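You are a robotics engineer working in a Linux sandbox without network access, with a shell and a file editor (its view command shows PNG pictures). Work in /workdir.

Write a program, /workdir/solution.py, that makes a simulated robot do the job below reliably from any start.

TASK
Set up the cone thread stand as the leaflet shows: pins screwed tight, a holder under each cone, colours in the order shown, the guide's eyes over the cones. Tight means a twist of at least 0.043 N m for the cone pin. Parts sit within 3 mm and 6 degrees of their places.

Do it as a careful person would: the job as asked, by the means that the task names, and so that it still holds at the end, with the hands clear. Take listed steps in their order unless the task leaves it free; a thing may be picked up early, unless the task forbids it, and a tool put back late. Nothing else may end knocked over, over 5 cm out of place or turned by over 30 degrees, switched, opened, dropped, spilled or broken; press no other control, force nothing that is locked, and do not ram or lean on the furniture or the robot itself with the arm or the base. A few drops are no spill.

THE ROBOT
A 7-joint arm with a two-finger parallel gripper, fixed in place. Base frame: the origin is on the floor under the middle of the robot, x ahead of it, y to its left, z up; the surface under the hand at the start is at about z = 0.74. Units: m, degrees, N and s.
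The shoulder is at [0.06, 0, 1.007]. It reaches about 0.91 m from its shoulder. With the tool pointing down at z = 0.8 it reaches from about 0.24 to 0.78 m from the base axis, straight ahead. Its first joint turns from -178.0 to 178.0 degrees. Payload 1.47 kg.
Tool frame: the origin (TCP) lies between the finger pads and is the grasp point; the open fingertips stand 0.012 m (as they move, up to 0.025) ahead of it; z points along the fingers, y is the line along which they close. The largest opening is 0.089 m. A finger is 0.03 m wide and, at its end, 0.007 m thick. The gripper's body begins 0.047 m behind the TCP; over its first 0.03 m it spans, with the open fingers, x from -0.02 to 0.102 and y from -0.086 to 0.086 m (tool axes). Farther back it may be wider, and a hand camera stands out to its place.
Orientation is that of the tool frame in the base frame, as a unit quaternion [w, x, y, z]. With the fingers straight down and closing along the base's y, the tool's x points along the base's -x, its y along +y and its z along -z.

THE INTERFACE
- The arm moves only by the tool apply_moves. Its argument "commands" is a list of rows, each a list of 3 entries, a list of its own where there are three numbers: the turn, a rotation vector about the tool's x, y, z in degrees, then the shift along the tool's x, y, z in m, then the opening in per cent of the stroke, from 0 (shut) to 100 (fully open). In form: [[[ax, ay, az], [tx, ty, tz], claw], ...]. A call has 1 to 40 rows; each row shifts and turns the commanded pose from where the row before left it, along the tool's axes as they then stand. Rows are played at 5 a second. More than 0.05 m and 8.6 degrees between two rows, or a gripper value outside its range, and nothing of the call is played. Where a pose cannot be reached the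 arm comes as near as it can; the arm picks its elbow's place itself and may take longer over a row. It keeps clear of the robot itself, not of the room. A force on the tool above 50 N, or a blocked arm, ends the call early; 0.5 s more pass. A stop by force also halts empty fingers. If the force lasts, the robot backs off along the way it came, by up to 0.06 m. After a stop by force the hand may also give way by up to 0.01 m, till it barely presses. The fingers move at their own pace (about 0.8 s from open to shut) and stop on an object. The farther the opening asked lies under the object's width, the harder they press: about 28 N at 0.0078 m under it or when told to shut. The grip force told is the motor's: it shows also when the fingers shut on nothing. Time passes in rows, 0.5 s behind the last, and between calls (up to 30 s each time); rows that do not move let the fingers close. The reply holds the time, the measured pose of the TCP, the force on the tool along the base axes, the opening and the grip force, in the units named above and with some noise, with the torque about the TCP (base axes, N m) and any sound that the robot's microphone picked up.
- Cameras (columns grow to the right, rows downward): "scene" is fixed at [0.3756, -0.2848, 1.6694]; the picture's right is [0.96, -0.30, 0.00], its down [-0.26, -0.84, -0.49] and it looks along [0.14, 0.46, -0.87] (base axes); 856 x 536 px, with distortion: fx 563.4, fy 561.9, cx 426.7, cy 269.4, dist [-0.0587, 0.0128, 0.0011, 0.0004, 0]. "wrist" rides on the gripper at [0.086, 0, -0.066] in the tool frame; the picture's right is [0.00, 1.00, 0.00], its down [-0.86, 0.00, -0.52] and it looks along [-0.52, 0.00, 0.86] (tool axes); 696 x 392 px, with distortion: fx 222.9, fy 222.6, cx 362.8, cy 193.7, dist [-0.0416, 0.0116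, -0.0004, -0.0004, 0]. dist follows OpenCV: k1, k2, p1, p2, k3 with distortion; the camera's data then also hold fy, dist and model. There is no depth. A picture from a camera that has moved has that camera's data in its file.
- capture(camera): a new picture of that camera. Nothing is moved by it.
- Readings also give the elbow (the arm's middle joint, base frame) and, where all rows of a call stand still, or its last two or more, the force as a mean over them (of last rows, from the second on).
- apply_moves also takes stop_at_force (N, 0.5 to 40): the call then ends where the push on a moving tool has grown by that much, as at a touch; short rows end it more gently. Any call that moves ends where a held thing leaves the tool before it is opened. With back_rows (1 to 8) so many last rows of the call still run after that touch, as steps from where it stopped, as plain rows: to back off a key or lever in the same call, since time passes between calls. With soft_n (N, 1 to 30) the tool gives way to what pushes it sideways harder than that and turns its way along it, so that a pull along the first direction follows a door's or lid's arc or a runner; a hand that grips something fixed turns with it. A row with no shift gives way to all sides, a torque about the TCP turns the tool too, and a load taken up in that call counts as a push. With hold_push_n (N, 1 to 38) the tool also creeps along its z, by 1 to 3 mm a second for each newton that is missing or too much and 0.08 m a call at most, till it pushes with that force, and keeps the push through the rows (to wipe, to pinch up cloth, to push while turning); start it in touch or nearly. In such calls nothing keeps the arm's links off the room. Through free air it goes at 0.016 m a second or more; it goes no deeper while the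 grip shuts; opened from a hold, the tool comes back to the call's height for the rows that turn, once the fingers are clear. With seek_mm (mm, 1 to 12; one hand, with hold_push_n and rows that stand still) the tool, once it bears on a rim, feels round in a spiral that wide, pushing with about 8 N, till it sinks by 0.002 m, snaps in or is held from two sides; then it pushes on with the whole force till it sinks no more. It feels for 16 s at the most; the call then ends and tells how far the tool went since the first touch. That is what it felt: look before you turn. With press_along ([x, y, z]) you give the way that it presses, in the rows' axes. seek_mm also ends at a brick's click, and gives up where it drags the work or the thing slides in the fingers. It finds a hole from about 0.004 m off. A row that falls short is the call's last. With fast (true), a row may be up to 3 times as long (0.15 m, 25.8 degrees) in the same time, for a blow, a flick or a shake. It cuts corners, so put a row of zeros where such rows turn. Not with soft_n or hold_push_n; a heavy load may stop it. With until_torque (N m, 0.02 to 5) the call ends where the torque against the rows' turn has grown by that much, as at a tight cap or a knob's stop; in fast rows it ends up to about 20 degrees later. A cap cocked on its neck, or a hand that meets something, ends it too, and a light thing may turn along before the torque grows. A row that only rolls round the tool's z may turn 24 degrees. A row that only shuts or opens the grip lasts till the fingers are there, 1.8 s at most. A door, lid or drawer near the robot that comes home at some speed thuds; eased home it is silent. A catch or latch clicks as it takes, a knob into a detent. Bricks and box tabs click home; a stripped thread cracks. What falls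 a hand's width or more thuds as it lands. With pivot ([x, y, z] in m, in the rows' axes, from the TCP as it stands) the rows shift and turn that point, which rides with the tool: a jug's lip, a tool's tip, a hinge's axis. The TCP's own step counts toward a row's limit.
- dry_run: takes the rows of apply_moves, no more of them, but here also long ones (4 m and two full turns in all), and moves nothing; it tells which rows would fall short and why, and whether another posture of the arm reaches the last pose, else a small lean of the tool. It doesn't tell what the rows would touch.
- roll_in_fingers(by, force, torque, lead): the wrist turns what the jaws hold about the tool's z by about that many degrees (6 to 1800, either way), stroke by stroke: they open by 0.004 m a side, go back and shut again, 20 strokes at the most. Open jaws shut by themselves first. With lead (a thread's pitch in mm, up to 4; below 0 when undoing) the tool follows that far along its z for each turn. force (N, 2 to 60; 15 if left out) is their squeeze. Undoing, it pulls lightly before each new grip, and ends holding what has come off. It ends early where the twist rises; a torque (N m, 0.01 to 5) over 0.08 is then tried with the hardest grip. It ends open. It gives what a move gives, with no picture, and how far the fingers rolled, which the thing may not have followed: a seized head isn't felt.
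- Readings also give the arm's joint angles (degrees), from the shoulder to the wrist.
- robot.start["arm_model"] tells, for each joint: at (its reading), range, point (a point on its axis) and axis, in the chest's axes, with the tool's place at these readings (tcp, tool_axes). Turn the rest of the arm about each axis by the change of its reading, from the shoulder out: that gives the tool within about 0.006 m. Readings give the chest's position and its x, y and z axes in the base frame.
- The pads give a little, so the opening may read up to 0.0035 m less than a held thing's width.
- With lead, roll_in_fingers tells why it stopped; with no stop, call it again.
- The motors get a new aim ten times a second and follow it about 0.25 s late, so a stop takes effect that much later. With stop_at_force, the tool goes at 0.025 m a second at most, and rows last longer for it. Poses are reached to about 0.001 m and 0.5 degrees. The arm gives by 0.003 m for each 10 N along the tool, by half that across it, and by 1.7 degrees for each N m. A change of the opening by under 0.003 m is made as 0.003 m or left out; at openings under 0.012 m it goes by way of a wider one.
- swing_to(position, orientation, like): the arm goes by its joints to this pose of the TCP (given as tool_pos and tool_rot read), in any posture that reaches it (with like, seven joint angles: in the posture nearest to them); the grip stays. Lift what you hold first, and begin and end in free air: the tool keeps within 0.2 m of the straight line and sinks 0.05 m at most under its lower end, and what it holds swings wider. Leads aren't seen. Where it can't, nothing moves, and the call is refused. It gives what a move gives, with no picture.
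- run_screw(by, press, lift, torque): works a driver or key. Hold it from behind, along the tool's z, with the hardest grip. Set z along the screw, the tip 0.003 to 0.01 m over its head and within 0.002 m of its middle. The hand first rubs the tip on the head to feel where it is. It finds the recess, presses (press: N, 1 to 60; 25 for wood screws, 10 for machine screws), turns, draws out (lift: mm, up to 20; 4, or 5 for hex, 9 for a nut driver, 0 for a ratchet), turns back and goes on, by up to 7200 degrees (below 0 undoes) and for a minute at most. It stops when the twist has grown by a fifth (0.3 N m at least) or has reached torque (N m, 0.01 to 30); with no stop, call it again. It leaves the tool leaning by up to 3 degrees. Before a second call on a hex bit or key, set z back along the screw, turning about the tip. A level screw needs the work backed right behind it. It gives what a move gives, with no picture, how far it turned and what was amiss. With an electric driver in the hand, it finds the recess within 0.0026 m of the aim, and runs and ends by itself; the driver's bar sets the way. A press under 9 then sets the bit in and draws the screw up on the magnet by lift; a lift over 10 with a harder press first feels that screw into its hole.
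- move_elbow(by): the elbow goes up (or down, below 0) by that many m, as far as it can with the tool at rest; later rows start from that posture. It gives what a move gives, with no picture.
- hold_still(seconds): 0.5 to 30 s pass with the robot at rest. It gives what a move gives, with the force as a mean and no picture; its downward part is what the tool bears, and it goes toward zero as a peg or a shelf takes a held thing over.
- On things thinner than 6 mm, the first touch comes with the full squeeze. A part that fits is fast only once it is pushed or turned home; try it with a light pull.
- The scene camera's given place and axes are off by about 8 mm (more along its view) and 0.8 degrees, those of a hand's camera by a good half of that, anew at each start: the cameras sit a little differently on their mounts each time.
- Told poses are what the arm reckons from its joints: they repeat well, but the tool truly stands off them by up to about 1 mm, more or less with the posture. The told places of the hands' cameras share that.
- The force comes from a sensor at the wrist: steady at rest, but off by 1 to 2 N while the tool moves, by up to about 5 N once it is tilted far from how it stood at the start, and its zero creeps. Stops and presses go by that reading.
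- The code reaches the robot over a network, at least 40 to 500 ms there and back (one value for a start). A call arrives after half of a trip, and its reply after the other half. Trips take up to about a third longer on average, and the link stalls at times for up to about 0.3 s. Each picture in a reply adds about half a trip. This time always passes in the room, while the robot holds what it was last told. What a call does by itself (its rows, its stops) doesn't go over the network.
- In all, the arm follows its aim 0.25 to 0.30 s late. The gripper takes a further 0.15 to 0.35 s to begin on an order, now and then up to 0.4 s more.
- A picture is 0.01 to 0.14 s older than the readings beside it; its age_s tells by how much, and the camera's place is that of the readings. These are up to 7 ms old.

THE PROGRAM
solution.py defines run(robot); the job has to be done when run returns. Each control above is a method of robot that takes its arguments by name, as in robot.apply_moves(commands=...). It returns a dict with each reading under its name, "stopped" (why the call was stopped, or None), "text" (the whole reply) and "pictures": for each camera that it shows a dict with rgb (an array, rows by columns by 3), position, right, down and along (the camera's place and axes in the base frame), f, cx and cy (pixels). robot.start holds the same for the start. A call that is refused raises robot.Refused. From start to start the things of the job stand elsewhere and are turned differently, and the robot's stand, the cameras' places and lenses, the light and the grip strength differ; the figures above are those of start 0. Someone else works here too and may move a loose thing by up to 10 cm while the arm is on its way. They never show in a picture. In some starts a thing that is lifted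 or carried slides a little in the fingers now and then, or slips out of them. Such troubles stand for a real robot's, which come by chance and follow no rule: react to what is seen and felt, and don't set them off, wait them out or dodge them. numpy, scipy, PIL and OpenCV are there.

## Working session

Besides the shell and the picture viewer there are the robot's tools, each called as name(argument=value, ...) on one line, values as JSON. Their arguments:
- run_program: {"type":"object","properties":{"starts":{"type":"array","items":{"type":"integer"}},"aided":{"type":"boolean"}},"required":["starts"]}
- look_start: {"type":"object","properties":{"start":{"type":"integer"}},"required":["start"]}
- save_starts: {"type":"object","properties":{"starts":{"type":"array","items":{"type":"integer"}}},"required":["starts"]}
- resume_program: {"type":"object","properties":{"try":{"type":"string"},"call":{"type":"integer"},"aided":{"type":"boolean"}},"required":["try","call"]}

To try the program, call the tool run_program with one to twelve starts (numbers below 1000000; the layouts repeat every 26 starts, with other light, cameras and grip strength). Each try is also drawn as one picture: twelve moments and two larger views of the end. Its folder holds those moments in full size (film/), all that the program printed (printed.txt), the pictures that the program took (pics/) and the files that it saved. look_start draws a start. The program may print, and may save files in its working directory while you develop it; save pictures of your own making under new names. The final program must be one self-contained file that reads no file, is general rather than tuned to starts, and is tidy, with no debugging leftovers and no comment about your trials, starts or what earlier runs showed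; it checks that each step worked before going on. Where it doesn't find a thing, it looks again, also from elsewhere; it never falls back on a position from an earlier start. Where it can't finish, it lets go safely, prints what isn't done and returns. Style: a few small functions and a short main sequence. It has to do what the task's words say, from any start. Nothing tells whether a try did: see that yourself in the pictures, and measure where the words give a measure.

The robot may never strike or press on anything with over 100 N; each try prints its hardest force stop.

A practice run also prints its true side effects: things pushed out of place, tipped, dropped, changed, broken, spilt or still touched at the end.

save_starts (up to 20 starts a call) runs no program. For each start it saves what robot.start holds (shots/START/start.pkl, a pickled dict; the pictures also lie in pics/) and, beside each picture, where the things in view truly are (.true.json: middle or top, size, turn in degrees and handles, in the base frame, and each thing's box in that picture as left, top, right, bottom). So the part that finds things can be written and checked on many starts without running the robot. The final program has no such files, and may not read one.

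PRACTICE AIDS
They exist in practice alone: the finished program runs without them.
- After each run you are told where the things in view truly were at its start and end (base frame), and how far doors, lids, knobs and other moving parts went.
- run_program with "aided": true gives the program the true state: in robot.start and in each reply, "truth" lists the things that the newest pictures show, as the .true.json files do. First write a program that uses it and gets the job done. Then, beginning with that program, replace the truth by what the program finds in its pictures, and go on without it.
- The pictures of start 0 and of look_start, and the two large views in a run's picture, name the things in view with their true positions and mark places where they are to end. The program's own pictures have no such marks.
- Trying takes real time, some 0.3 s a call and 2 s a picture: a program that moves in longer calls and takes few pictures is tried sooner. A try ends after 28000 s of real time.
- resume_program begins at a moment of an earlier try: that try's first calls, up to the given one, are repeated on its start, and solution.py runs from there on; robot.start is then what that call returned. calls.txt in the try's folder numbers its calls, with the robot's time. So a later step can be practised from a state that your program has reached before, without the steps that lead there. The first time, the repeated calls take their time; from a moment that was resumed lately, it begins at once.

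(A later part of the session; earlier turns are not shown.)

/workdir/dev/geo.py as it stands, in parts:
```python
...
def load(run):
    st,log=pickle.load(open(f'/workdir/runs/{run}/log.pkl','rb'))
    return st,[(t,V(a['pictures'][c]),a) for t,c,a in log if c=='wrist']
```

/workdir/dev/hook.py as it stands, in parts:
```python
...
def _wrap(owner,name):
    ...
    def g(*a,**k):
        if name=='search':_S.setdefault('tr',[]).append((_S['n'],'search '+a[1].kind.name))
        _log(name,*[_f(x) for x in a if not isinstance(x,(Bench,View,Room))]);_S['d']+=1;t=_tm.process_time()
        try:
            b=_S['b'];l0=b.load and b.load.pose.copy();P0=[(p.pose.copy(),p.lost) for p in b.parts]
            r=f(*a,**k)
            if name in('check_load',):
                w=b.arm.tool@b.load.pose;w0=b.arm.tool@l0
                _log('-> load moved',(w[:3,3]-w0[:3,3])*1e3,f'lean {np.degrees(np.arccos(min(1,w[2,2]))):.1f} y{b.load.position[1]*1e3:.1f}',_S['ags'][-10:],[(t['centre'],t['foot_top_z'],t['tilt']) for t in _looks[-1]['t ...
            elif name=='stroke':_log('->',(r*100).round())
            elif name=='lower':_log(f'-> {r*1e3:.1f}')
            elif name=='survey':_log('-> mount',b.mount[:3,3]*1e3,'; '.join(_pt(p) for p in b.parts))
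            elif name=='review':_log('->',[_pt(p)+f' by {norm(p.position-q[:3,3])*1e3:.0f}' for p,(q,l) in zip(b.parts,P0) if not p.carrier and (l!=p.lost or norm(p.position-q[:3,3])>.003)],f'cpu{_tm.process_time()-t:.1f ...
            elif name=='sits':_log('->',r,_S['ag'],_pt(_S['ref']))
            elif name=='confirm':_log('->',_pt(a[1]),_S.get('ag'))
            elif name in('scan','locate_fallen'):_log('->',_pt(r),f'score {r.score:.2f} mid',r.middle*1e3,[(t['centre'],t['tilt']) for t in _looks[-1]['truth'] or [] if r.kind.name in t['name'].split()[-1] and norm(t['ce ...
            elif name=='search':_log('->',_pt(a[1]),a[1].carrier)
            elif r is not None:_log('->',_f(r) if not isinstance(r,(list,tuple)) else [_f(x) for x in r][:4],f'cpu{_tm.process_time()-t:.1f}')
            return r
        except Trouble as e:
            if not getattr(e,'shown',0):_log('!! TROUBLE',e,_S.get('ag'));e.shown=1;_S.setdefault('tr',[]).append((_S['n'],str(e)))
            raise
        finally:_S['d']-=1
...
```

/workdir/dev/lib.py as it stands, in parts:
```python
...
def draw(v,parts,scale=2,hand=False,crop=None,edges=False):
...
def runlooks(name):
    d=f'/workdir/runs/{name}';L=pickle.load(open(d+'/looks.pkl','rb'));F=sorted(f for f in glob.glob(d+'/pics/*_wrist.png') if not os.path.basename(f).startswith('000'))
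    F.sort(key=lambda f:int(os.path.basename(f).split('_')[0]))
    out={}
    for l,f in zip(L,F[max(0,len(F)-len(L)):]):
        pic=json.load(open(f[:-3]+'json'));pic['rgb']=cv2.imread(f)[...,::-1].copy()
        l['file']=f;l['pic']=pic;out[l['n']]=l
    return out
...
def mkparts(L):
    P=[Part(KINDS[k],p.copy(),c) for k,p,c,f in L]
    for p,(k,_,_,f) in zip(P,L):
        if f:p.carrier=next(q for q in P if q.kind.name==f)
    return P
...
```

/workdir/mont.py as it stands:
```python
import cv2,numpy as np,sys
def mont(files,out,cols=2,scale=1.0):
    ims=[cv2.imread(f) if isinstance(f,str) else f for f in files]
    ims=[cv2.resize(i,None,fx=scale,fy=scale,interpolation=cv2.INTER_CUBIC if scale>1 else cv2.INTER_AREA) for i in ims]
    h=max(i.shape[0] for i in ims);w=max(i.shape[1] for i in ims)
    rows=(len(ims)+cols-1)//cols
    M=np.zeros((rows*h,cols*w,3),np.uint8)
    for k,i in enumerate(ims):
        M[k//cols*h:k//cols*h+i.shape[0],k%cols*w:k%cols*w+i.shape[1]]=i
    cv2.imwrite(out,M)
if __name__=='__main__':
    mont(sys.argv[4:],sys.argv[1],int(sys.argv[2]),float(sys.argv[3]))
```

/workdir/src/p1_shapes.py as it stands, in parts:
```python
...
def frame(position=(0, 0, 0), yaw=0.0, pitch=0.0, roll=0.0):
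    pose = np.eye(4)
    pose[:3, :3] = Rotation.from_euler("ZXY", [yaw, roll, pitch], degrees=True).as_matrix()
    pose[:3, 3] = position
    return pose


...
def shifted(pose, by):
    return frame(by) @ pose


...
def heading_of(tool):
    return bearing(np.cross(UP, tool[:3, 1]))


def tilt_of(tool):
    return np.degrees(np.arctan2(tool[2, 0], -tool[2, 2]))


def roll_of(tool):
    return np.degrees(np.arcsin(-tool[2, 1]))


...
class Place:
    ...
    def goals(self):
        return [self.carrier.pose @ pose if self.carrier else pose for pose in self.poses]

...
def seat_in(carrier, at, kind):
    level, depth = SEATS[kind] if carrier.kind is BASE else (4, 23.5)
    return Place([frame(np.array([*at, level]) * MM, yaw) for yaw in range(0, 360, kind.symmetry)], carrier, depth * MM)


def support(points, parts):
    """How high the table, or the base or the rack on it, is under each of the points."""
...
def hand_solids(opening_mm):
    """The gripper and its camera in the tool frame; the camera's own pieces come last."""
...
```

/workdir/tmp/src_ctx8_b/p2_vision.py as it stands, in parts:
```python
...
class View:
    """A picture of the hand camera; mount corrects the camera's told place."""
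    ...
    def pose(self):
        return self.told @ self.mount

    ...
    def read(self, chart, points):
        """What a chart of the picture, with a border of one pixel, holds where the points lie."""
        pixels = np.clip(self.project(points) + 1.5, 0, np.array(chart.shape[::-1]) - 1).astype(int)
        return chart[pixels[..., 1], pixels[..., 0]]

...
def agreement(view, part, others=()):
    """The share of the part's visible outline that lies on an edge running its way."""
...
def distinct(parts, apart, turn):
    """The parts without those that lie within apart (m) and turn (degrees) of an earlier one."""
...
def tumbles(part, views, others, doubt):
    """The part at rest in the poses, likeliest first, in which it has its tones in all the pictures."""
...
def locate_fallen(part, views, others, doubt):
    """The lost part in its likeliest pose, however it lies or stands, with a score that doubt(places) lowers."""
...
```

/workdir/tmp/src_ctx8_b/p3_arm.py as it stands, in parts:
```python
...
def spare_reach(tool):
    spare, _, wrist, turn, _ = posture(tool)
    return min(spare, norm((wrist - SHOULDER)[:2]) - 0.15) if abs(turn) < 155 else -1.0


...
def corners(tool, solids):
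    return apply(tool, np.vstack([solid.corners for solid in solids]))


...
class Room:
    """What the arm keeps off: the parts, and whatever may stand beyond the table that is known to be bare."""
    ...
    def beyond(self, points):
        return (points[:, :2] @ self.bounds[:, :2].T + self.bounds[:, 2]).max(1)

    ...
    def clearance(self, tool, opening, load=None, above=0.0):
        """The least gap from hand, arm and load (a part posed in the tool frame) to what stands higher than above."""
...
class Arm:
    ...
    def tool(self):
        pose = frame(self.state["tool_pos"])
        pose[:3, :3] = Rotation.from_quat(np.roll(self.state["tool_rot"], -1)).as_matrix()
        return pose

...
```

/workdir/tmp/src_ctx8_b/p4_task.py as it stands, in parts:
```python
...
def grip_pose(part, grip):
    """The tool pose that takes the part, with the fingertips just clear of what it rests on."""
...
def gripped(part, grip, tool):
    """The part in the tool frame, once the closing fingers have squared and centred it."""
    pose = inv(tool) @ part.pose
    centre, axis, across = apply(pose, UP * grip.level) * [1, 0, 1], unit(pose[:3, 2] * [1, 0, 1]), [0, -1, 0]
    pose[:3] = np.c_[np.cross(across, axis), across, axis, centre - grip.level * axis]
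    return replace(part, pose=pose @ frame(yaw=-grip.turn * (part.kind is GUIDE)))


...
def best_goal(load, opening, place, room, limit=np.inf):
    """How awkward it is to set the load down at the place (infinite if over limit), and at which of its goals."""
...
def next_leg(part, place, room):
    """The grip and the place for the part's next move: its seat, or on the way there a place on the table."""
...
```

```bash
cd /workdir && grep -h -A1 "check_load" runs/0{29,30,34,35,37,38,40}_*/log.txt | grep "load moved" | wc -l; for r in runs/0{27,29,30,34,35,40}_*; do awk -v r=$r '/ fit /{k=$4} /load moved/{ if($0 !~ /moved \[ ?-?0\.[0-9]? +-?0\.[0-9]? +-?0\.[0-9]? ?\]/) {print r,k,$0}}' $r/log.txt; done | sed -E 's/ +/ /g; s/runs.//; s/ -> load moved//; s/\[\] est.*//' | grep -E " (mast|pin) " | cut -c1-170
```

```text
726
027_start21 pin 83.2 #39 [-0.1 -2.8 0. ] lean 0.2 y2.2 [0.7, 0.73, 0.49, 0.75, 0.62, 0.3, 0.61, 0.25, 0.37, 0.62] 
027_start21 pin 244.8 #128 [ 0.3 -1.9 0. ] lean 0.4 y1.9 [0.72, 0.82, 0.8, 0.8, 0.59, 0.47, 0.57, 0.45, 0.49, 0.64] 
027_start21 pin 406.6 #217 [ 0.3 -1.2 0. ] lean 0.2 y1.2 [0.64, 0.44, 0.6, 0.6, 0.49, 0.58, 0.63, 0.42, 0.54, 0.47] 
027_start21 mast 931.1 #463 [-1.8 -0.9 0. ] lean 0.3 y0.7 [0.48, 0.38, 0.31, 0.6, 0.36, 0.33, 0.44, 0.26, 0.35, 0.45] 
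027_start3 pin 89.1 #39 [-1.4 -0.3 0. ] lean 0.2 y0.0 [0.81, 0.83, 0.85, 0.61, 0.53, 0.41, 0.62, 0.3, 0.35, 0.58] 
027_start3 pin 280.5 #137 [2.3 1.3 0. ] lean 0.4 y1.2 [0.46, 0.4, 0.45, 0.46, 0.48, 0.5, 0.44, 0.58, 0.53, 0.62] 
027_start3 pin 453.5 #200 [ 1. -2. 0.] lean 0.3 y0.6 [0.59, 0.78, 0.75, 0.77, 0.76, 0.64, 0.67, 0.64, 0.4, 0.62] 
027_start3 mast 1092.9 #496 [-1.6 -0.5 0. ] lean 0.2 y0.5 [0.96, 0.95, 0.34, 0.95, 0.85, 0.28, 0.86, 0.83, 0.35, 0.91] 
027_start8 pin 91.8 #39 [-1.7 -1.8 0. ] lean 0.3 y0.6 [0.71, 0.69, 0.52, 0.58, 0.34, 0.31, 0.53, 0.23, 0.33, 0.26] 
027_start8 mast 897.5 #435 [-1.3 -0.3 0. ] lean 0.1 y-0.5 [0.6, 0.58, 0.4, 0.64, 0.49, 0.42, 0.69, 0.53, 0.35, 0.65] 
027_start9 pin 84.5 #39 [ 0.5 -1.9 0. ] lean 0.3 y1.0 [0.61, 0.48, 0.3, 0.57, 0.39, 0.17, 0.25, 0.27, 0.23, 0.32] 
027_start9 pin 380.8 #180 [-0.9 -1.5 -0. ] lean 0.3 y0.4 [0.69, 0.71, 0.67, 0.72, 0.6, 0.45, 0.61, 0.34, 0.27, 0.5] 
027_start9 mast 1384.4 #728 [-1.6 0.4 0. ] lean 0.0 y-0.4 [0.66, 0.64, 0.43, 0.63, 0.64, 0.31, 0.65, 0.61, 0.54, 0.64] 
029_start1 pin 89.1 #40 [-1.4 -0.3 0. ] lean 0.2 y-0.1 [0.71, 0.6, 0.47, 0.62, 0.64, 0.47, 0.59, 0.41, 0.41, 0.56] 
029_start1 mast 917.9 #448 [-1.5 -0.5 -0. ] lean 0.3 y0.8 [0.69, 0.3, 0.32, 0.66, 0.34, 0.26, 0.64, 0.27, 0.24, 0.66] 
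029_start10 pin 369.0 #132 [-1.3 -0.1 0. ] lean 0.3 y-0.7 [0.76, 0.78, 0.78, 0.75, 0.61, 0.37, 0.56, 0.32, 0.26, 0.59] 
029_start10 mast 991.1 #414 [-0.9 1. 0. ] lean 0.1 y-0.9 [0.96, 0.94, 0.48, 0.94, 0.91, 0.46, 0.91, 0.9, 0.49, 0.91] 
029_start11 pin 99.7 #38 [ 1.2 -1.4 -0. ] lean 0.2 y0.5 [0.64, 0.62, 0.63, 0.63, 0.56, 0.37, 0.59, 0.48, 0.27, 0.54] 
029_start11 pin 306.0 #128 [-0.1 -1.2 -0. ] lean 0.1 y-0.1 [0.67, 0.66, 0.71, 0.68, 0.58, 0.27, 0.5, 0.35, 0.38, 0.58] 
029_start11 pin 508.4 #218 [ 2.4 -3.5 -7.3] lean 2.6 y1.7 [0.38, 0.42, 0.31, 0.39, 0.58, 0.25, 0.58, 0.34, 0.23, 0.5] 
029_start11 mast 997.9 #424 [-1.2 0.1 0. ] lean 0.2 y-0.8 [0.78, 0.86, 0.75, 0.86, 0.86, 0.74, 0.86, 0.8, 0.57, 0.81] 
029_start12 pin 90.2 #38 [-1. -1. 0.] lean 0.1 y0.4 [0.48, 0.44, 0.52, 0.48, 0.43, 0.21, 0.5, 0.18, 0.28, 0.37] 
029_start12 mast 848.8 #419 [-0.3 -1. 0. ] lean 0.1 y1.1 [0.78, 0.77, 0.51, 0.77, 0.73, 0.67, 0.72, 0.74, 0.58, 0.74] 
029_start13 pin 431.7 #218 [-1.9 1.1 0. ] lean 0.2 y-1.3 [0.6, 0.63, 0.32, 0.55, 0.62, 0.33, 0.62, 0.37, 0.34, 0.5] 
029_start13 mast 861.2 #434 [-1.4 0.1 0. ] lean 0.4 y-0.3 [0.82, 0.9, 0.35, 0.9, 0.92, 0.41, 0.75, 0.76, 0.36, 0.71] 
029_start15 pin 96.4 #38 [ 0.3 -2.1 -0. ] lean 0.2 y0.6 [0.75, 0.62, 0.51, 0.76, 0.38, 0.44, 0.58, 0.21, 0.27, 0.46] 
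029_start15 mast 1192.2 #474 [-1. -1.2 0. ] lean 0.1 y0.0 [0.9, 0.96, 0.47, 0.96, 0.79, 0.39, 0.9, 0.9, 0.37, 0.9] 
029_start16 pin 87.7 #39 [-1.3 -0.6 -0. ] lean 0.2 y0.4 [0.63, 0.59, 0.46, 0.63, 0.56, 0.25, 0.48, 0.29, 0.28, 0.4] 
029_start2 pin 91.3 #41 [-0.8 -1.2 0. ] lean 0.3 y-0.4 [0.53, 0.53, 0.39, 0.5, 0.27, 0.2, 0.33, 0.27, 0.24, 0.29] 
029_start2 pin 265.8 #131 [ 0. -1.2 0. ] lean 0.2 y-0.2 [0.56, 0.6, 0.61, 0.61, 0.46, 0.3, 0.42, 0.17, 0.17, 0.31] 
029_start2 mast 839.5 #432 [-1.6 -0.1 0. ] lean 0.2 y-1.0 [0.52, 0.54, 0.4, 0.49, 0.55, 0.43, 0.37, 0.45, 0.41, 0.38] 
029_start4 pin 86.8 #38 [-1.8 -1.7 0. ] lean 0.1 y0.6 [0.66, 0.72, 0.66, 0.68, 0.6, 0.47, 0.54, 0.31, 0.3, 0.59] 
029_start4 pin 261.1 #128 [-1. -1.1 0. ] lean 0.1 y0.4 [0.7, 0.69, 0.65, 0.65, 0.43, 0.42, 0.51, 0.58, 0.39, 0.53] 
029_start4 pin 440.3 #217 [ 0.8 -1.7 0. ] lean 0.2 y1.5 [0.62, 0.58, 0.52, 0.56, 0.61, 0.17, 0.56, 0.41, 0.39, 0.51] 
029_start4 mast 918.4 #429 [-0.9 -1.3 0. ] lean 0.4 y-0.2 [0.72, 0.76, 0.66, 0.82, 0.62, 0.64, 0.8, 0.78, 0.64, 0.81] 
029_start5 pin 97.7 #39 [ -1.3 -0.8 -11.2] lean 1.1 y0.6 [0.39, 0.47, 0.38, 0.35, 0.59, 0.55, 0.61, 0.56, 0.68, 0.52] 
029_start5 pin 296.1 #131 [-0.7 -1. 0. ] lean 0.5 y-0.0 [0.75, 0.74, 0.53, 0.76, 0.49, 0.45, 0.58, 0.27, 0.46, 0.46] 
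029_start7 pin 89.7 #38 [-1. -1.5 0. ] lean 0.2 y1.1 [0.73, 0.71, 0.67, 0.74, 0.56, 0.25, 0.6, 0.26, 0.32, 0.54] 
029_start7 pin 301.5 #151 [ 0.3 -1.4 0. ] lean 0.4 y0.9 [0.83, 0.83, 0.82, 0.79, 0.53, 0.27, 0.57, 0.56, 0.22, 0.53] 
029_start7 pin 522.4 #272 [ 0.7 -1.1 0. ] lean 0.3 y1.1 [0.66, 0.7, 0.73, 0.78, 0.32, 0.28, 0.59, 0.4, 0.1, 0.46] 
029_start7 mast 951.6 #490 [-0.4 -1.2 0. ] lean 0.2 y1.1 [0.86, 0.94, 0.29, 0.93, 0.93, 0.47, 0.9, 0.9, 0.31, 0.9] 
030_start11 pin 97.7 #38 [ 1.1 -1.3 0. ] lean 0.1 y0.4 [0.62, 0.67, 0.66, 0.69, 0.48, 0.31, 0.58, 0.49, 0.32, 0.51] 
030_start11 mast 1044.1 #424 [-1.1 -0.9 0. ] lean 0.4 y-0.1 [0.94, 0.94, 0.8, 0.86, 0.9, 0.75, 0.89, 0.9, 0.59, 0.82] 
030_start14 pin 89.7 #39 [-1.6 -1.3 -0. ] lean 0.3 y0.4 [0.78, 0.68, 0.71, 0.62, 0.54, 0.45, 0.63, 0.36, 0.36, 0.57] 
030_start14 pin 369.7 #170 [-2.4 0.3 -0. ] lean 0.2 y1.0 [0.72, 0.74, 0.76, 0.59, 0.71, 0.69, 0.55, 0.23, 0.39, 0.32] 
030_start14 mast 1039.7 #471 [-1. -1.6 0. ] lean 0.4 y-0.5 [0.85, 0.87, 0.74, 0.83, 0.81, 0.72, 0.82, 0.83, 0.81, 0.76] 
030_start15 pin 95.5 #38 [ 0.5 -1.9 0. ] lean 0.1 y0.7 [0.79, 0.73, 0.66, 0.78, 0.32, 0.3, 0.59, 0.23, 0.24, 0.46] 
030_start15 mast 937.9 #425 [-0.8 -1.8 0. ] lean 0.2 y0.4 [0.97, 0.97, 0.45, 0.94, 0.9, 0.51, 0.92, 0.9, 0.51, 0.9] 
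030_start17 pin 88.3 #39 [-2.1 -0.1 0. ] lean 0.4 y-0.2 [0.75, 0.77, 0.79, 0.73, 0.68, 0.41, 0.63, 0.35, 0.44, 0.66] 
030_start18 pin 278.8 #129 [-1. 0.3 0. ] lean 0.1 y-0.3 [0.66, 0.65, 0.68, 0.64, 0.53, 0.29, 0.51, 0.56, 0.35, 0.58] 
030_start18 mast 919.6 #429 [-1. 1.2 0. ] lean 0.1 y-0.1 [0.65, 0.38, 0.41, 0.61, 0.34, 0.42, 0.46, 0.53, 0.42, 0.5] 
030_start19 pin 88.9 #40 [-1.2 0.3 -0. ] lean 0.1 y-0.9 [0.74, 0.69, 0.63, 0.65, 0.59, 0.39, 0.59, 0.49, 0.31, 0.47] 
030_start19 pin 286.9 #153 [-1.1 0.4 0. ] lean 0.1 y-1.0 [0.7, 0.69, 0.57, 0.73, 0.59, 0.46, 0.61, 0.44, 0.46, 0.56] 
030_start19 pin 457.9 #242 [-2.1 1. -0. ] lean 0.3 y-0.5 [0.62, 0.6, 0.4, 0.57, 0.6, 0.39, 0.54, 0.42, 0.39, 0.54] 
030_start19 mast 866.0 #439 [-1.2 1.2 0. ] lean 0.2 y-0.9 [0.95, 0.93, 0.5, 0.95, 0.9, 0.57, 0.89, 0.91, 0.53, 0.92] 
030_start20 pin 83.0 #38 [-1.3 -1. 0. ] lean 0.2 y-0.4 [0.85, 0.82, 0.79, 0.62, 0.57, 0.41, 0.55, 0.3, 0.34, 0.57] 
030_start20 pin 268.7 #144 [ 0.5 -1.3 0. ] lean 0.3 y0.3 [0.59, 0.57, 0.55, 0.61, 0.55, 0.26, 0.57, 0.29, 0.17, 0.61] 
030_start20 pin 433.1 #233 [ 1. -0.4 0. ] lean 0.3 y0.9 [0.73, 0.68, 0.69, 0.72, 0.67, 0.31, 0.74, 0.67, 0.52, 0.64] 
030_start22 pin 83.9 #38 [-1.5 -2. 0. ] lean 0.3 y1.5 [0.68, 0.68, 0.68, 0.59, 0.61, 0.33, 0.63, 0.33, 0.32, 0.64] 
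030_start22 pin 257.9 #128 [ 0.3 -1.8 -0. ] lean 0.3 y1.1 [0.74, 0.71, 0.71, 0.72, 0.51, 0.29, 0.51, 0.22, 0.4, 0.58] 
030_start22 pin 435.9 #225 [ 0.8 -1.2 0. ] lean 0.2 y1.2 [0.72, 0.72, 0.72, 0.73, 0.62, 0.39, 0.6, 0.6, 0.46, 0.63] 
030_start22 mast 948.9 #445 [-1.4 -0.8 -0. ] lean 0.4 y0.8 [0.95, 0.95, 0.75, 0.94, 0.9, 0.73, 0.9, 0.9, 0.51, 0.86] 
030_start24 pin 93.3 #38 [-3. -0.4 0. ] lean 0.4 y-1.2 [0.8, 0.81, 0.68, 0.64, 0.68, 0.42, 0.7, 0.36, 0.37, 0.66] 
030_start24 pin 289.2 #127 [-1. 0.2 0. ] lean 0.1 y-0.9 [0.72, 0.63, 0.59, 0.76, 0.51, 0.41, 0.6, 0.53, 0.37, 0.62] 
030_start24 pin 480.6 #216 [-1.1 -0.7 -0. ] lean 0.2 y-0.6 [0.57, 0.56, 0.49, 0.59, 0.34, 0.38, 0.44, 0.34, 0.34, 0.48] 
030_start24 mast 912.8 #411 [-1.5 -0.5 0. ] lean 0.1 y-0.8 [0.73, 0.74, 0.6, 0.73, 0.69, 0.51, 0.75, 0.64, 0.55, 0.64] 
030_start25 pin 83.6 #39 [-1.8 -1.4 0. ] lean 0.5 y0.5 [0.66, 0.7, 0.42, 0.65, 0.33, 0.31, 0.57, 0.21, 0.25, 0.47] 
030_start25 pin 256.2 #128 [-1.2 -0.6 0. ] lean 0.1 y0.3 [0.69, 0.72, 0.49, 0.61, 0.57, 0.44, 0.56, 0.41, 0.31, 0.68] 
030_start25 pin 427.7 #217 [ 0.1 -1.1 0. ] lean 0.0 y0.9 [0.61, 0.61, 0.38, 0.66, 0.44, 0.32, 0.49, 0.4, 0.43, 0.43] 
030_start25 mast 952.0 #438 [-2.4 -0.9 0. ] lean 0.1 y0.4 [0.91, 0.9, 0.4, 0.83, 0.87, 0.4, 0.89, 0.87, 0.47, 0.88] 
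030_start26 pin 84.5 #39 [-1.4 -0.1 0. ] lean 0.2 y-0.6 [0.66, 0.67, 0.64, 0.68, 0.54, 0.39, 0.59, 0.44, 0.36, 0.44] 
030_start26 pin 428.7 #218 [-1.1 -0.3 0. ] lean 0.1 y-0.3 [0.72, 0.7, 0.46, 0.73, 0.53, 0.46, 0.51, 0.62, 0.33, 0.52] 
030_start26 pin 507.1 #246 [ 0.7 -4.6 -0.1] lean 89.1 y0.8 [0.36, 0.74, 0.72, 0.74, 0.35, 0.36, 0.38, 0.27, 0.28, 0.32] 
030_start26 pin 610.2 #293 [-0.5 1.2 0. ] lean 0.4 y0.8 [0.81, 0.81, 0.75, 0.76, 0.57, 0.42, 0.61, 0.36, 0.42, 0.35] 
034_start1006 pin 86.0 #40 [-1.1 -0.6 0. ] lean 0.2 y-0.3 [0.67, 0.46, 0.38, 0.45, 0.3, 0.31, 0.43, 0.44, 0.27, 0.4] 
034_start1006 pin 435.3 #218 [-1. -0.5 0. ] lean 0.5 y-0.3 [0.48, 0.5, 0.34, 0.51, 0.24, 0.3, 0.57, 0.69, 0.71, 0.63] 
034_start1006 mast 934.7 #432 [-1.4 0.4 0. ] lean 0.5 y0.7 [0.45, 0.25, 0.25, 0.6, 0.39, 0.22, 0.43, 0.42, 0.19, 0.57] 
034_start1014 pin 90.9 #40 [-1.6 -1.6 0. ] lean 0.1 y0.6 [0.42, 0.3, 0.32, 0.45, 0.28, 0.33, 0.37, 0.24, 0.26, 0.33] 
034_start1014 pin 277.7 #130 [-0.6 -1.7 0. ] lean 0.1 y0.8 [0.44, 0.3, 0.34, 0.53, 0.35, 0.34, 0.4, 0.37, 0.31, 0.37] 
034_start1014 pin 464.0 #219 [-0.6 -1.2 -0. ] lean 0.2 y0.7 [0.66, 0.64, 0.54, 0.57, 0.5, 0.51, 0.68, 0.53, 0.37, 0.57] 
034_start1014 mast 1003.1 #435 [-1.5 -0.2 0. ] lean 0.3 y0.1 [0.88, 0.89, 0.48, 0.88, 0.89, 0.5, 0.91, 0.82, 0.47, 0.86] 
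034_start1016 pin 89.5 #41 [ 0.2 -2.2 0. ] lean 0.1 y0.9 [0.59, 0.45, 0.32, 0.47, 0.34, 0.29, 0.45, 0.36, 0.34, 0.47] 
034_start1016 pin 266.4 #130 [ 1.4 -0.6 0. ] lean 0.2 y1.2 [0.65, 0.38, 0.34, 0.62, 0.37, 0.35, 0.51, 0.36, 0.34, 0.44] 
034_start1016 pin 443.3 #219 [ 1. -0.2 0. ] lean 0.1 y0.9 [0.57, 0.6, 0.47, 0.51, 0.36, 0.38, 0.65, 0.59, 0.31, 0.62] 
034_start1016 mast 859.5 #430 [-0.7 -1. 0. ] lean 0.2 y0.3 [0.68, 0.73, 0.46, 0.64, 0.65, 0.7, 0.62, 0.71, 0.73, 0.69] 
034_start1020 pin 85.0 #39 [-1.6 -1.5 0. ] lean 0.1 y-1.0 [0.4, 0.56, 0.35, 0.46, 0.32, 0.34, 0.56, 0.35, 0.26, 0.52] 
034_start1020 pin 260.5 #129 [-1. -0.4 0. ] lean 0.3 y-0.8 [0.46, 0.47, 0.31, 0.49, 0.26, 0.23, 0.49, 0.28, 0.29, 0.31] 
034_start1020 pin 431.4 #218 [-1.8 -0.4 0. ] lean 0.4 y-0.9 [0.56, 0.59, 0.37, 0.53, 0.36, 0.38, 0.55, 0.31, 0.29, 0.63] 
034_start1020 mast 1115.3 #517 [-1.2 -0. 0. ] lean 0.3 y-0.7 [0.81, 0.72, 0.58, 0.7, 0.72, 0.76, 0.7, 0.77, 0.76, 0.7] 
034_start1025 pin 78.5 #38 [-2. -1. 0.] lean 0.2 y-0.6 [0.64, 0.45, 0.38, 0.53, 0.44, 0.47, 0.65, 0.62, 0.42, 0.65] 
034_start1025 pin 248.9 #128 [-0.2 -1.3 0. ] lean 0.3 y-0.1 [0.55, 0.28, 0.3, 0.52, 0.38, 0.32, 0.43, 0.35, 0.36, 0.34] 
034_start1029 pin 83.1 #39 [-1.5 -1.4 0. ] lean 0.4 y-1.4 [0.58, 0.38, 0.47, 0.53, 0.45, 0.45, 0.49, 0.46, 0.42, 0.46] 
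034_start1029 pin 319.4 #167 [-1.3 -0.4 0. ] lean 0.1 y-0.1 [0.37, 0.43, 0.34, 0.28, 0.36, 0.45, 0.5, 0.5, 0.51, 0.58] 
034_start1029 pin 492.9 #257 [-1.9 -0.7 -0. ] lean 0.2 y-1.1 [0.56, 0.36, 0.4, 0.53, 0.36, 0.36, 0.51, 0.7, 0.5, 0.6] 
034_start1029 mast 907.9 #465 [-1.8 -1. -0. ] lean 0.4 y-0.8 [0.9, 0.94, 0.45, 0.91, 0.92, 0.53, 0.9, 0.85, 0.47, 0.88] 
034_start1039 pin 90.5 #39 [-1.2 -0.2 -0. ] lean 0.1 y-0.4 [0.58, 0.27, 0.38, 0.54, 0.29, 0.3, 0.59, 0.37, 0.32, 0.59] 
034_start1043 pin 100.0 #40 [-1. -0.4 0. ] lean 0.3 y0.2 [0.6, 0.56, 0.25, 0.59, 0.31, 0.34, 0.54, 0.37, 0.37, 0.46] 
034_start1043 pin 510.9 #219 [-1.2 0. 0. ] lean 0.3 y-1.0 [0.62, 0.41, 0.38, 0.54, 0.35, 0.38, 0.56, 0.64, 0.38, 0.52] 
034_start1049 pin 1017.9 #533 [-1.5 0.6 -0. ] lean 0.3 y-0.6 [0.5, 0.33, 0.33, 0.53, 0.29, 0.35, 0.47, 0.24, 0.3, 0.27] 
034_start1049 mast 1521.0 #733 [-2.4 1.2 -0. ] lean 0.2 y-1.2 [0.74, 0.78, 0.75, 0.76, 0.76, 0.74, 0.79, 0.73, 0.74, 0.72] 
034_start1053 mast 807.9 #421 [ 0.2 -1.6 -0. ] lean 0.4 y1.6 [0.91, 0.92, 0.44, 0.77, 0.8, 0.41, 0.69, 0.8, 0.36, 0.72] 
034_start1057 pin 100.6 #40 [-2.2 -0. 0. ] lean 0.2 y-0.3 [0.47, 0.27, 0.22, 0.47, 0.33, 0.24, 0.34, 0.35, 0.26, 0.34] 
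034_start1057 pin 303.3 #129 [-1.9 -0.3 0. ] lean 0.2 y-0.5 [0.61, 0.58, 0.28, 0.65, 0.35, 0.35, 0.6, 0.34, 0.3, 0.43] 
034_start1057 mast 997.5 #415 [-1.7 -0.1 0. ] lean 0.1 y-1.0 [0.65, 0.66, 0.58, 0.59, 0.57, 0.53, 0.59, 0.56, 0.46, 0.44] 
034_start26 pin 81.8 #39 [-1.2 -0.1 0. ] lean 0.3 y-0.6 [0.52, 0.49, 0.26, 0.47, 0.25, 0.22, 0.45, 0.27, 0.25, 0.24] 
034_start26 pin 426.2 #218 [-1. 0.4 -0. ] lean 0.2 y-0.9 [0.5, 0.64, 0.38, 0.62, 0.38, 0.28, 0.53, 0.55, 0.36, 0.54] 
034_start26 mast 868.0 #443 [-0.9 1.1 0. ] lean 0.0 y-1.1 [0.92, 0.94, 0.49, 0.91, 0.93, 0.52, 0.94, 0.86, 0.53, 0.86] 
035_start2003 pin 86.2 #39 [-0.6 -1.2 0. ] lean 0.1 y1.0 [0.58, 0.38, 0.46, 0.56, 0.43, 0.34, 0.58, 0.54, 0.41, 0.56] 
035_start2003 pin 376.9 #162 [-0.4 -1.1 0. ] lean 0.4 y1.0 [0.58, 0.42, 0.29, 0.57, 0.38, 0.32, 0.59, 0.39, 0.41, 0.44] 
035_start2003 pin 550.9 #252 [ 0.1 -1. 0. ] lean 0.2 y1.0 [0.62, 0.59, 0.56, 0.67, 0.54, 0.54, 0.66, 0.59, 0.49, 0.6] 
035_start2003 mast 964.5 #456 [-1.2 0.3 -0. ] lean 0.3 y0.0 [0.33, 0.37, 0.19, 0.33, 0.35, 0.12, 0.34, 0.31, 0.11, 0.4] 
035_start2006 pin 78.0 #38 [-0.5 -1.5 0. ] lean 0.2 y1.1 [0.66, 0.6, 0.3, 0.63, 0.24, 0.27, 0.3, 0.56, 0.3, 0.63] 
035_start2006 pin 249.1 #128 [-0.3 -1.6 0. ] lean 0.4 y1.3 [0.56, 0.29, 0.23, 0.67, 0.25, 0.3, 0.63, 0.54, 0.35, 0.67] 
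035_start2006 pin 418.4 #217 [ 0.2 -1.5 -0. ] lean 0.3 y0.9 [0.3, 0.56, 0.42, 0.41, 0.62, 0.28, 0.46, 0.35, 0.38, 0.66] 
035_start2006 mast 840.3 #417 [-0.4 -1.8 -0. ] lean 0.3 y0.5 [0.73, 0.74, 0.47, 0.75, 0.74, 0.49, 0.74, 0.66, 0.65, 0.67] 
035_start2007 pin 90.5 #39 [-1.1 -0.6 0. ] lean 0.2 y0.4 [0.59, 0.31, 0.3, 0.51, 0.33, 0.32, 0.35, 0.36, 0.34, 0.35] 
035_start2007 mast 858.1 #414 [-0.2 -1.3 0. ] lean 0.3 y1.3 [0.69, 0.71, 0.65, 0.71, 0.66, 0.65, 0.72, 0.59, 0.64, 0.67] 
035_start2009 pin 86.2 #39 [-1.5 -1.4 -0. ] lean 0.1 y0.9 [0.58, 0.31, 0.35, 0.57, 0.27, 0.31, 0.59, 0.35, 0.35, 0.56] 
035_start2009 pin 263.3 #129 [-0.2 -1.3 0. ] lean 0.1 y0.6 [0.58, 0.5, 0.28, 0.61, 0.24, 0.25, 0.68, 0.39, 0.3, 0.58] 
035_start2009 pin 437.8 #218 [ 0.4 -1.3 -0. ] lean 0.3 y1.2 [0.58, 0.43, 0.45, 0.48, 0.32, 0.58, 0.55, 0.49, 0.4, 0.56] 
035_start2009 mast 923.8 #427 [-1.2 -0.8 0. ] lean 0.1 y0.7 [0.89, 0.89, 0.51, 0.89, 0.88, 0.54, 0.84, 0.81, 0.49, 0.84] 
035_start2010 pin 90.6 #39 [-1.5 -0.4 0. ] lean 0.2 y-0.4 [0.45, 0.22, 0.23, 0.39, 0.22, 0.27, 0.24, 0.29, 0.16, 0.38] 
035_start2010 pin 277.0 #129 [-2. -0.3 0. ] lean 0.3 y-0.8 [0.37, 0.2, 0.17, 0.33, 0.23, 0.23, 0.42, 0.26, 0.14, 0.47] 
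035_start2010 pin 474.3 #226 [-1. -0.4 0. ] lean 0.1 y-0.7 [0.56, 0.33, 0.27, 0.44, 0.23, 0.24, 0.33, 0.15, 0.16, 0.3] 
035_start2010 mast 956.4 #430 [-1.4 0.5 -0. ] lean 0.2 y-1.2 [0.77, 0.58, 0.56, 0.75, 0.42, 0.59, 0.67, 0.36, 0.29, 0.68] 
035_start2012 mast 873.8 #412 [-1.7 -0.7 0. ] lean 0.6 y0.9 [0.9, 0.89, 0.42, 0.89, 0.89, 0.46, 0.85, 0.83, 0.42, 0.86] 
035_start2014 pin 92.0 #38 [-1.1 -0.5 0. ] lean 0.4 y-0.1 [0.62, 0.33, 0.38, 0.4, 0.27, 0.27, 0.43, 0.36, 0.27, 0.39] 
035_start2016 pin 431.2 #220 [-1.2 0.1 -0. ] lean 0.2 y-0.3 [0.42, 0.21, 0.24, 0.44, 0.16, 0.23, 0.33, 0.63, 0.21, 0.57] 
035_start2016 mast 847.8 #414 [ 0.4 -1.1 0. ] lean 0.2 y0.7 [0.84, 0.87, 0.64, 0.8, 0.78, 0.62, 0.77, 0.79, 0.78, 0.76] 
035_start2018 pin 86.4 #39 [-2.5 0.5 0. ] lean 0.1 y-1.0 [0.59, 0.3, 0.33, 0.61, 0.3, 0.34, 0.59, 0.32, 0.32, 0.36] 
035_start2018 pin 260.3 #128 [-1. -0.8 0. ] lean 0.2 y-0.7 [0.71, 0.32, 0.45, 0.59, 0.39, 0.4, 0.53, 0.5, 0.39, 0.55] 
035_start2018 pin 431.9 #217 [-1.4 0.7 0. ] lean 0.2 y-1.0 [0.61, 0.38, 0.43, 0.53, 0.34, 0.35, 0.54, 0.35, 0.4, 0.59] 
035_start2021 pin 84.7 #39 [-1.3 -1.3 0. ] lean 0.2 y0.5 [0.44, 0.17, 0.28, 0.23, 0.21, 0.19, 0.25, 0.2, 0.14, 0.2] 
035_start2021 pin 271.1 #144 [-0.2 -1.2 -0. ] lean 0.2 y0.7 [0.61, 0.35, 0.27, 0.55, 0.28, 0.31, 0.57, 0.3, 0.27, 0.59] 
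035_start2021 mast 862.5 #430 [-1.6 0.7 0. ] lean 0.2 y-0.3 [0.86, 0.86, 0.47, 0.87, 0.85, 0.48, 0.86, 0.8, 0.48, 0.82] 
035_start2023 pin 89.2 #39 [-1.5 -1.9 0. ] lean 0.2 y0.7 [0.58, 0.17, 0.25, 0.54, 0.28, 0.17, 0.55, 0.39, 0.35, 0.5] 
035_start2023 pin 264.7 #128 [-0.9 -1.4 -0. ] lean 0.1 y1.0 [0.61, 0.43, 0.32, 0.58, 0.41, 0.4, 0.73, 0.42, 0.37, 0.49] 
035_start2023 mast 969.1 #439 [-1.7 0.2 0. ] lean 0.3 y-0.3 [0.36, 0.16, 0.14, 0.38, 0.09, 0.07, 0.47, 0.12, 0.04, 0.45] 
035_start2025 pin 82.6 #38 [-1.7 -1.1 0. ] lean 0.2 y0.5 [0.47, 0.27, 0.29, 0.5, 0.38, 0.4, 0.55, 0.45, 0.38, 0.54] 
035_start2025 pin 428.1 #217 [-0.4 -1. 0. ] lean 0.2 y0.1 [0.54, 0.27, 0.43, 0.51, 0.23, 0.44, 0.59, 0.55, 0.44, 0.65] 
035_start2025 mast 869.6 #416 [-1.2 -0. 0. ] lean 0.3 y-0.0 [0.89, 0.87, 0.43, 0.89, 0.88, 0.5, 0.87, 0.83, 0.48, 0.87] 
040_start3006 pin 81.9 #39 [-1.5 0.5 0. ] lean 0.5 y-0.8 [0.49, 0.37, 0.29, 0.41, 0.19, 0.24, 0.41, 0.24, 0.11, 0.4] 
040_start3006 pin 273.1 #137 [-1.4 0.6 0. ] lean 0.1 y-0.8 [0.41, 0.54, 0.43, 0.49, 0.38, 0.33, 0.6, 0.33, 0.29, 0.62] 
040_start3006 pin 504.8 #267 [-1. 0.8 -0. ] lean 0.1 y-1.0 [0.6, 0.56, 0.32, 0.51, 0.29, 0.29, 0.49, 0.7, 0.23, 0.71] 
040_start3011 pin 75.2 #40 [-1.1 -0.6 0. ] lean 0.1 y-0.2 [0.6, 0.3, 0.45, 0.62, 0.36, 0.39, 0.56, 0.34, 0.28, 0.57] 
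040_start3011 pin 246.4 #131 [-1.4 -0.3 -0. ] lean 0.2 y-0.2 [0.56, 0.45, 0.41, 0.69, 0.42, 0.49, 0.4, 0.35, 0.37, 0.68] 
040_start3011 pin 417.7 #222 [-1.5 -0.1 -0. ] lean 0.2 y-0.5 [0.6, 0.4, 0.44, 0.5, 0.49, 0.43, 0.36, 0.38, 0.25, 0.57] 
```

```bash
cd /workdir && export OMP_NUM_THREADS=1 && cat >> dev/lib.py <<'E'

def rawviews(run,ref,calls,opening=.0887):
    """views of a run without hook; camera offset and mount from the hooked run ref"""
    d='/workdir/runs/'+run;l=list(runlooks(ref).values())[-1]
    F=sorted((f for f in glob.glob(d+'/pics/*_wrist.png') if not os.path.basename(f).startswith('000')),key=lambda f:int(os.path.basename(f).split('_')[0]))
    M=dict(zip([int(x.split()[0]) for x in open(d+'/calls.txt') if 'capture' in x],F));off=inv(View(l['pic'],l['tool'],0,l['mount']).told)@l['tool'];out=[]
    for c in calls:
        pic=json.load(open(M[c][:-3]+'json'));pic['rgb']=cv2.imread(M[c])[...,::-1].copy();v=View(pic,None,opening,l['mount']);v.tool=v.told@off;out.append(v)
    return out
E
cat > tmp/d11.py <<'E'
exec(open('/workdir/dev/lib.py').read())
np.set_printoptions(precision=1)
V=rawviews('039_start3006','040_start3006',[43,46,49,52,55])
L=runlooks('040_start3006');l=L[39];P=mkparts(l['parts']);pin=next(p for p,x in zip(P,l['lost']) if x);O=[p for p in P if p is not pin];base=O[0]
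room=Room(O,l['bare']);spot=V[0].tool[:3,3]
f=locate_fallen(pin,V[:4],O,lambda pl:(6*room.beyond(pl)).clip(0,.5)+norm((pl-spot)[:,:2],axis=1))
print(f.score,f.middle*1e3,f.pose[:3,2]*100);t=V[4].tool;print(t[:3,3]*1e3,heading_of(t),tilt_of(t),roll_of(t))
place=seat_in(base,HOLES[0],PIN);g,pl=next_leg(f,place,room);print(g,bool(pl.carrier));t0=grip_pose(f,g);print(t0[:3,3]*1e3,heading_of(t0),tilt_of(t0))
for dz,dt in product((0,-.001,.001),(0,-.5,.5)):
    ld=gripped(f,g,shifted(t0,UP*dz)@frame(pitch=dt));c,i=best_goal(ld,g.opening,pl,room)
    if i is None:print(dz,dt,None);continue
    T=pl.goals[i]@inv(ld.pose);print(dz,dt,round(c,1),T[:3,3]*1e3,round(heading_of(T)),round(tilt_of(T),1),round(spare_reach(T),3),round(room.clearance(T,g.opening),4),round((corners(T,hand_solids(round(g.opening/MM)))[:,2]-support(corners(T,hand_solids(round(g.opening/MM))),O)).min(),4))
E
python3 tmp/d11.py
```

```text
0.4870470899256407 [477.4 234.3 745. ] [ 41.3 -91.1   0. ]
[465.2 265.2 822.1] 113.77286124811081 -0.1584393035418371 0.07746824818406639
Grip(turn=0, tilt=30, level=-0.008, width=0.01, opening=0.038, skew=0, cost=np.float64(13.819698226367317)) False
[461.5 269.4 770.7] -65.63273109315364 29.999999999999996
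0 0 3.4 [480.1 346.6 770.7] 120 30.0 0.176 0.0104 0.0021
0 -0.5 3.4 [480.1 346.6 770.7] 120 29.5 0.176 0.0104 0.0021
0 0.5 3.4 [480.1 346.6 770.7] 120 30.5 0.175 0.0104 0.0021
-0.001 0 3.5 [480.1 346.6 769.7] 120 30.0 0.176 0.0099 0.0011
-0.001 -0.5 3.5 [480.1 346.6 769.7] 120 29.5 0.176 0.0099 0.0011
-0.001 0.5 3.5 [480.1 346.6 769.7] 120 30.5 0.175 0.0098 0.0011
0.001 0 3.3 [480.1 346.6 771.7] 120 30.0 0.176 0.0109 0.0031
0.001 -0.5 3.3 [480.1 346.6 771.7] 120 29.5 0.176 0.0108 0.0031
0.001 0.5 3.3 [480.1 346.6 771.7] 120 30.5 0.175 0.0109 0.0031
```

```bash
cd /workdir && export OMP_NUM_THREADS=1 && cat > tmp/d12.py <<'E'
exec(open('/workdir/dev/lib.py').read())
np.set_printoptions(precision=1)
C=[int(x.split()[0]) for x in open('/workdir/runs/039_start3011/calls.txt') if 'capture' in x];C=[c for c in C if c>=460]
L=runlooks('040_start3011');l=L[446];P=mkparts(l['parts']);m=next(p for p,x in zip(P,l['lost']) if x);O=[p for p in P if p is not m];base=O[0]
room=Room(O,l['bare']);m.seats=[seat_in(base,SOCKET,MAST)];m.pose=m.seats[0].goals[0]
if __name__=='__main__':
  for k in range(0,5):
    V=rawviews('039_start3011','040_start3011',C[4*k:4*k+4]);spot=V[0].tool[:3,3]
    doubt=lambda pl:(6*room.beyond(pl)).clip(0,.5)+norm((pl-spot)[:,:2],axis=1)
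    R=distinct(tumbles(m,V,O,doubt),.02,180)[:3]
    print(k,spot*1e3,'doubt',doubt(np.array([[.424,.36,.755]]))*100,[(round(r.score,2),r.middle*1e3) for r in R])
    f=locate_fallen(m,V,O,doubt);print('   ',round(f.score,2),f.middle*1e3,f.pose[:3,2]*100)
    R=distinct(tumbles(m,V,O,lambda pl:.2*doubt(pl)),.02,180)[:3];print('    afar',[(round(r.score,2),r.middle*1e3) for r in R])
    f=locate_fallen(m,V,O,lambda pl:.2*doubt(pl));print('   ',round(f.score,2),f.middle*1e3,f.pose[:3,2]*100)
E
python3 tmp/d12.py; cat t2.sh
```

```text
0 [ 619.1  349.5 1009.5] doubt [25.9] [(np.float64(0.71), array([589.7, 442.1, 764.5])), (np.float64(0.71), array([425.9, 360.9, 756.9])), (np.float64(0.65), array([641.8, 435.6, 830.1]))]
    0.22 [625.  352.6 848.5] [  0.   0. 100.]
    afar [(np.float64(0.79), array([584.9, 439.1, 773.2])), (np.float64(0.78), array([566.2, -66.7, 827.8])), (np.float64(0.77), array([688.3, 652.2, 824.3]))]
    0.22 [625.  352.6 848.5] [  0.   0. 100.]
1 [ 597.   309.7 1010. ] doubt [24.4] [(np.float64(0.9), array([426. , 362. , 758.8])), (np.float64(0.7), array([453.6, 357. , 758. ])), (np.float64(0.64), array([579.4, 443.4, 768.9]))]
    0.21 [623.6 352.3 882.9] [  0.   0. 100.]
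    afar [(np.float64(0.87), array([572.5, -50.4, 829.8])), (np.float64(0.83), array([531.7, -48.9, 829.5])), (np.float64(0.83), array([556.3, -81. , 830.2]))]
    0.22 [623.6 352.3 882.9] [  0.   0. 100.]
2 [ 407.2  201.5 1010.7] doubt [22.3] [(np.float64(0.82), array([421. , 359.4, 763.6])), (np.float64(0.8), array([436.7, 348.2, 756.8])), (np.float64(0.76), array([428.8, 340.3, 774.7]))]
    -0.05 [624.2 352.8 848. ] [  0.   0. 100.]
    afar [(np.float64(1.0), array([419.9, 359.1, 763.9])), (np.float64(0.92), array([442.6, -82.7, 829.8])), (np.float64(0.9), array([439.6, 343.3, 759.4]))]
    -0.0 [624.2 352.8 848. ] [  0.   0. 100.]
3 [ 370.4  536.9 1009.1] doubt [24.9] [(np.float64(0.72), array([581.5, 511.4, 747.4])), (np.float64(0.48), array([432.8, 368.4, 759.8])), (np.float64(0.45), array([478.2, 372.4, 828.4]))]
    -0.06 [624.6 353.2 848. ] [  0.   0. 100.]
    afar [(np.float64(0.73), array([334.3, 376.3, 826.6])), (np.float64(0.72), array([664.9, 689.4, 829.1])), (np.float64(0.69), array([405.4, 376.1, 748.9]))]
    -0.01 [624.6 353.2 848. ] [  0.   0. 100.]
4 [ 680.7    0.8 1011.8] doubt [50.6] [(np.float64(0.9), array([579.7, -90.6, 830.2])), (np.float64(0.82), array([562.2, -94.2, 752.5])), (np.float64(0.78), array([623.1, -85.8, 830.1]))]
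    -0.05 [630.5 352.5 848.2] [  0.   0. 100.]
    afar [(np.float64(1.23), array([579.2, -90.6, 830.2])), (np.float64(1.16), array([619.5, -86.4, 830. ])), (np.float64(1.09), array([600.3, -92.5, 829.8]))]
    0.26 [619.9 -91.5 830.1] [-6.5  8.9 99.4]
export OMP_NUM_THREADS=1; (OUT=tmp/a.png python3 dev/t2.py pin mast guide > tmp/o1.txt 2>&1 &  OUT=tmp/b.png python3 dev/t2.py holder cone  > tmp/o2.txt 2>&1; wait); cat tmp/o1.txt tmp/o2.txt | sed 's/\. / /g; s/  */ /g'
```

```bash
cd /workdir && export OMP_NUM_THREADS=1 && cat > tmp/d13.py <<'E'
exec(open('/workdir/tmp/d12.py').read().rsplit("if __na"+"me",1)[0])
LEAST[MAST]=0.5
for k in range(0,11):
    V=rawviews('039_start3011','040_start3011',C[4*k:4*k+4]);spot=V[0].tool[:3,3]
    doubt=lambda pl:(6*room.beyond(pl)).clip(0,.5)+norm((pl-spot)[:,:2],axis=1)
    f=locate_fallen(m,V,O,doubt);print(k,spot*1e3,round(f.score,2),f.middle*1e3,f.pose[:3,2]*100,[round(float(agreement(v,f,O)),2) for v in V])
    if k==1:
        cv2.imwrite('tmp/m.png',np.hstack([draw(v,[f],3,crop=(f.middle,80)) for v in V[:3]]))
        try:print(next_leg(f,m.seats[0],room)[0])
        except Trouble as e:print(e)
E
python3 tmp/d13.py; cat dev/t2.py
```

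```text
0 [ 619.1  349.5 1009.5] 0.7 [589.5 451.3 746.9] [-100.    -0.6    2.4] [0.55, 0.62, 0.67, 0.76]
1 [ 597.   309.7 1010. ] 0.57 [421.5 362.2 761. ] [-97.2  16.4 -16.8] [0.94, 0.5, 0.76, 0.31]
there is no way to take the mast
2 [ 407.2  201.5 1010.7] 0.58 [423.8 363.2 758.1] [-97.5  17.3 -13.6] [0.1, 0.12, 0.0, 0.1]
3 [ 370.4  536.9 1009.1] 0.35 [579.4 508.2 746.6] [-100.    -0.2   -0.8] [0.28, 0.36, 0.15, 0.38]
4 [ 680.7    0.8 1011.8] 0.47 [560.2 -92.9 758.4] [-99.8  -1.4  -5.7] [0.4, 0.48, 0.46, 0.59]
5 [ 460.7    0.8 1009.4] 0.54 [558.4 -91.9 758.5] [-99.8   1.1   5.4] [0.46, 0.49, 0.39, 0.54]
6 [ 618.1  350.5 1008.2] 0.6 [578.8 448.7 759.7] [-99.8   3.4  -4.3] [0.67, 0.28, 0.57, 0.74]
7 [ 597.9  310.  1009.3] 0.58 [421.7 362.3 760.4] [-97.4  16.  -16.2] [0.94, 0.48, 0.73, 0.33]
8 [ 407.   201.2 1010.2] 0.6 [424.  365.4 757.5] [-97.9  16.  -13. ] [0.41, 0.46, 0.0, 0.54]
9 [ 370.5  536.5 1010.8] 0.19 [574.7 500.3 747.3] [-99.6   9.2   0.4] [0.28, 0.3, 0.11, 0.2]
10 [ 681.1    1.3 1010.2] 0.56 [560.8 -99.7 748.5] [-100.    -0.9   -2.9] [0.54, 0.49, 0.67, 0.69]
exec(open('/workdir/dev/lib.py').read())
np.set_printoptions(precision=0,suppress=True,linewidth=200)
ims=[];D=sorted(drops(),key=lambda k:k['kind'])
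FIRST={}
for k in drops():FIRST.setdefault(k['name'].split('.')[0],k)
for i,k in enumerate(D):
    if sys.argv[1:] and k['kind'] not in sys.argv[1:] and k['name'] not in sys.argv[1:]:continue
    k['mount'],bp=pickle.load(open('tmp/mounts.pkl','rb'))[int(k['name'].split('.')[0])];V=views_of(k);c=np.array(k['truth'][0]['centre']);P=dropparts(k);kind=KINDS[k['kind']];t=time.time()
    B=ConvexHull(np.vstack([p.cloud for p in mkparts(FIRST[k['name'].split('.')[0]]['parts'])])[:,:2]).equations
    def doubt(pl):return ((pl[:,:2]@B[:,:2].T+B[:,2]).max(1)*6).clip(0,.5)+norm((pl-k['at'])[:,:2],axis=1)
    if k['name'].startswith('11.'):
        P[0].pose=bp
    f=f"tmp/fall_{k['name'].split('.')[0]}.pkl";old=pickle.load(open(f,'rb')) if os.path.exists(f) else {}
    P+=[Part(KINDS[n],p) for j,(n,p) in old.items() if j<int(k['name'].split('.')[1])]
    F=[p for p in (locate(kind,V,P) if kind.name in LOOKS else []) if p.colour==k['colour'] and p.score>.25 and all(norm(p.position-q.position)>.02 for q in P) and norm((p.position-k['at'])[:2])<.3]
    how='standing' if F else 'fallen'
    F=F[:1] if F and kind is not GUIDE else [locate_fallen(F[0] if F else Part(kind,frame(k['at'],k['truth'][0]['yaw']+3),k['colour']),V,P,doubt)]
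    def e(p):return (apply(p.pose,[0,-.0265*(kind is GUIDE),kind.height/2])-c)*1e3
    def d(p):return f"{p.score:.2f} {e(p)} {np.degrees(np.arccos(p.pose[2,2])):.0f} y{bearing(p.pose[:3,2]):.0f}"
    good=F and norm(e(F[0]))<7
    print('ok ' if good else 'BAD',k['name'],k['kind'],k['truth'][0]['tilt'],how,'|',d(F[0]),f'{time.time()-t:.0f}s',flush=True)
    if good:
        old=pickle.load(open(f,'rb')) if os.path.exists(f) else {};old[int(k['name'].split('.')[1])]=(k['kind'],F[0].pose);pickle.dump(old,open(f,'wb'))
    v=min(V,key=lambda v:norm(v.project(c)-[360,130]))
    im=np.ascontiguousarray(draw(v,F[:1],2,crop=(c,55)));cv2.putText(im,f"{k['name']} {k['kind']} {k['truth'][0]['tilt']}",(2,12),0,.45,(0,255,255));ims.append(im)
while len(ims)%6:ims.append(ims[0]*0)
cv2.imwrite(os.environ.get('OUT','tmp/a.png'),np.vstack([np.hstack(ims[i:i+6]) for i in range(0,len(ims),6)]))
```

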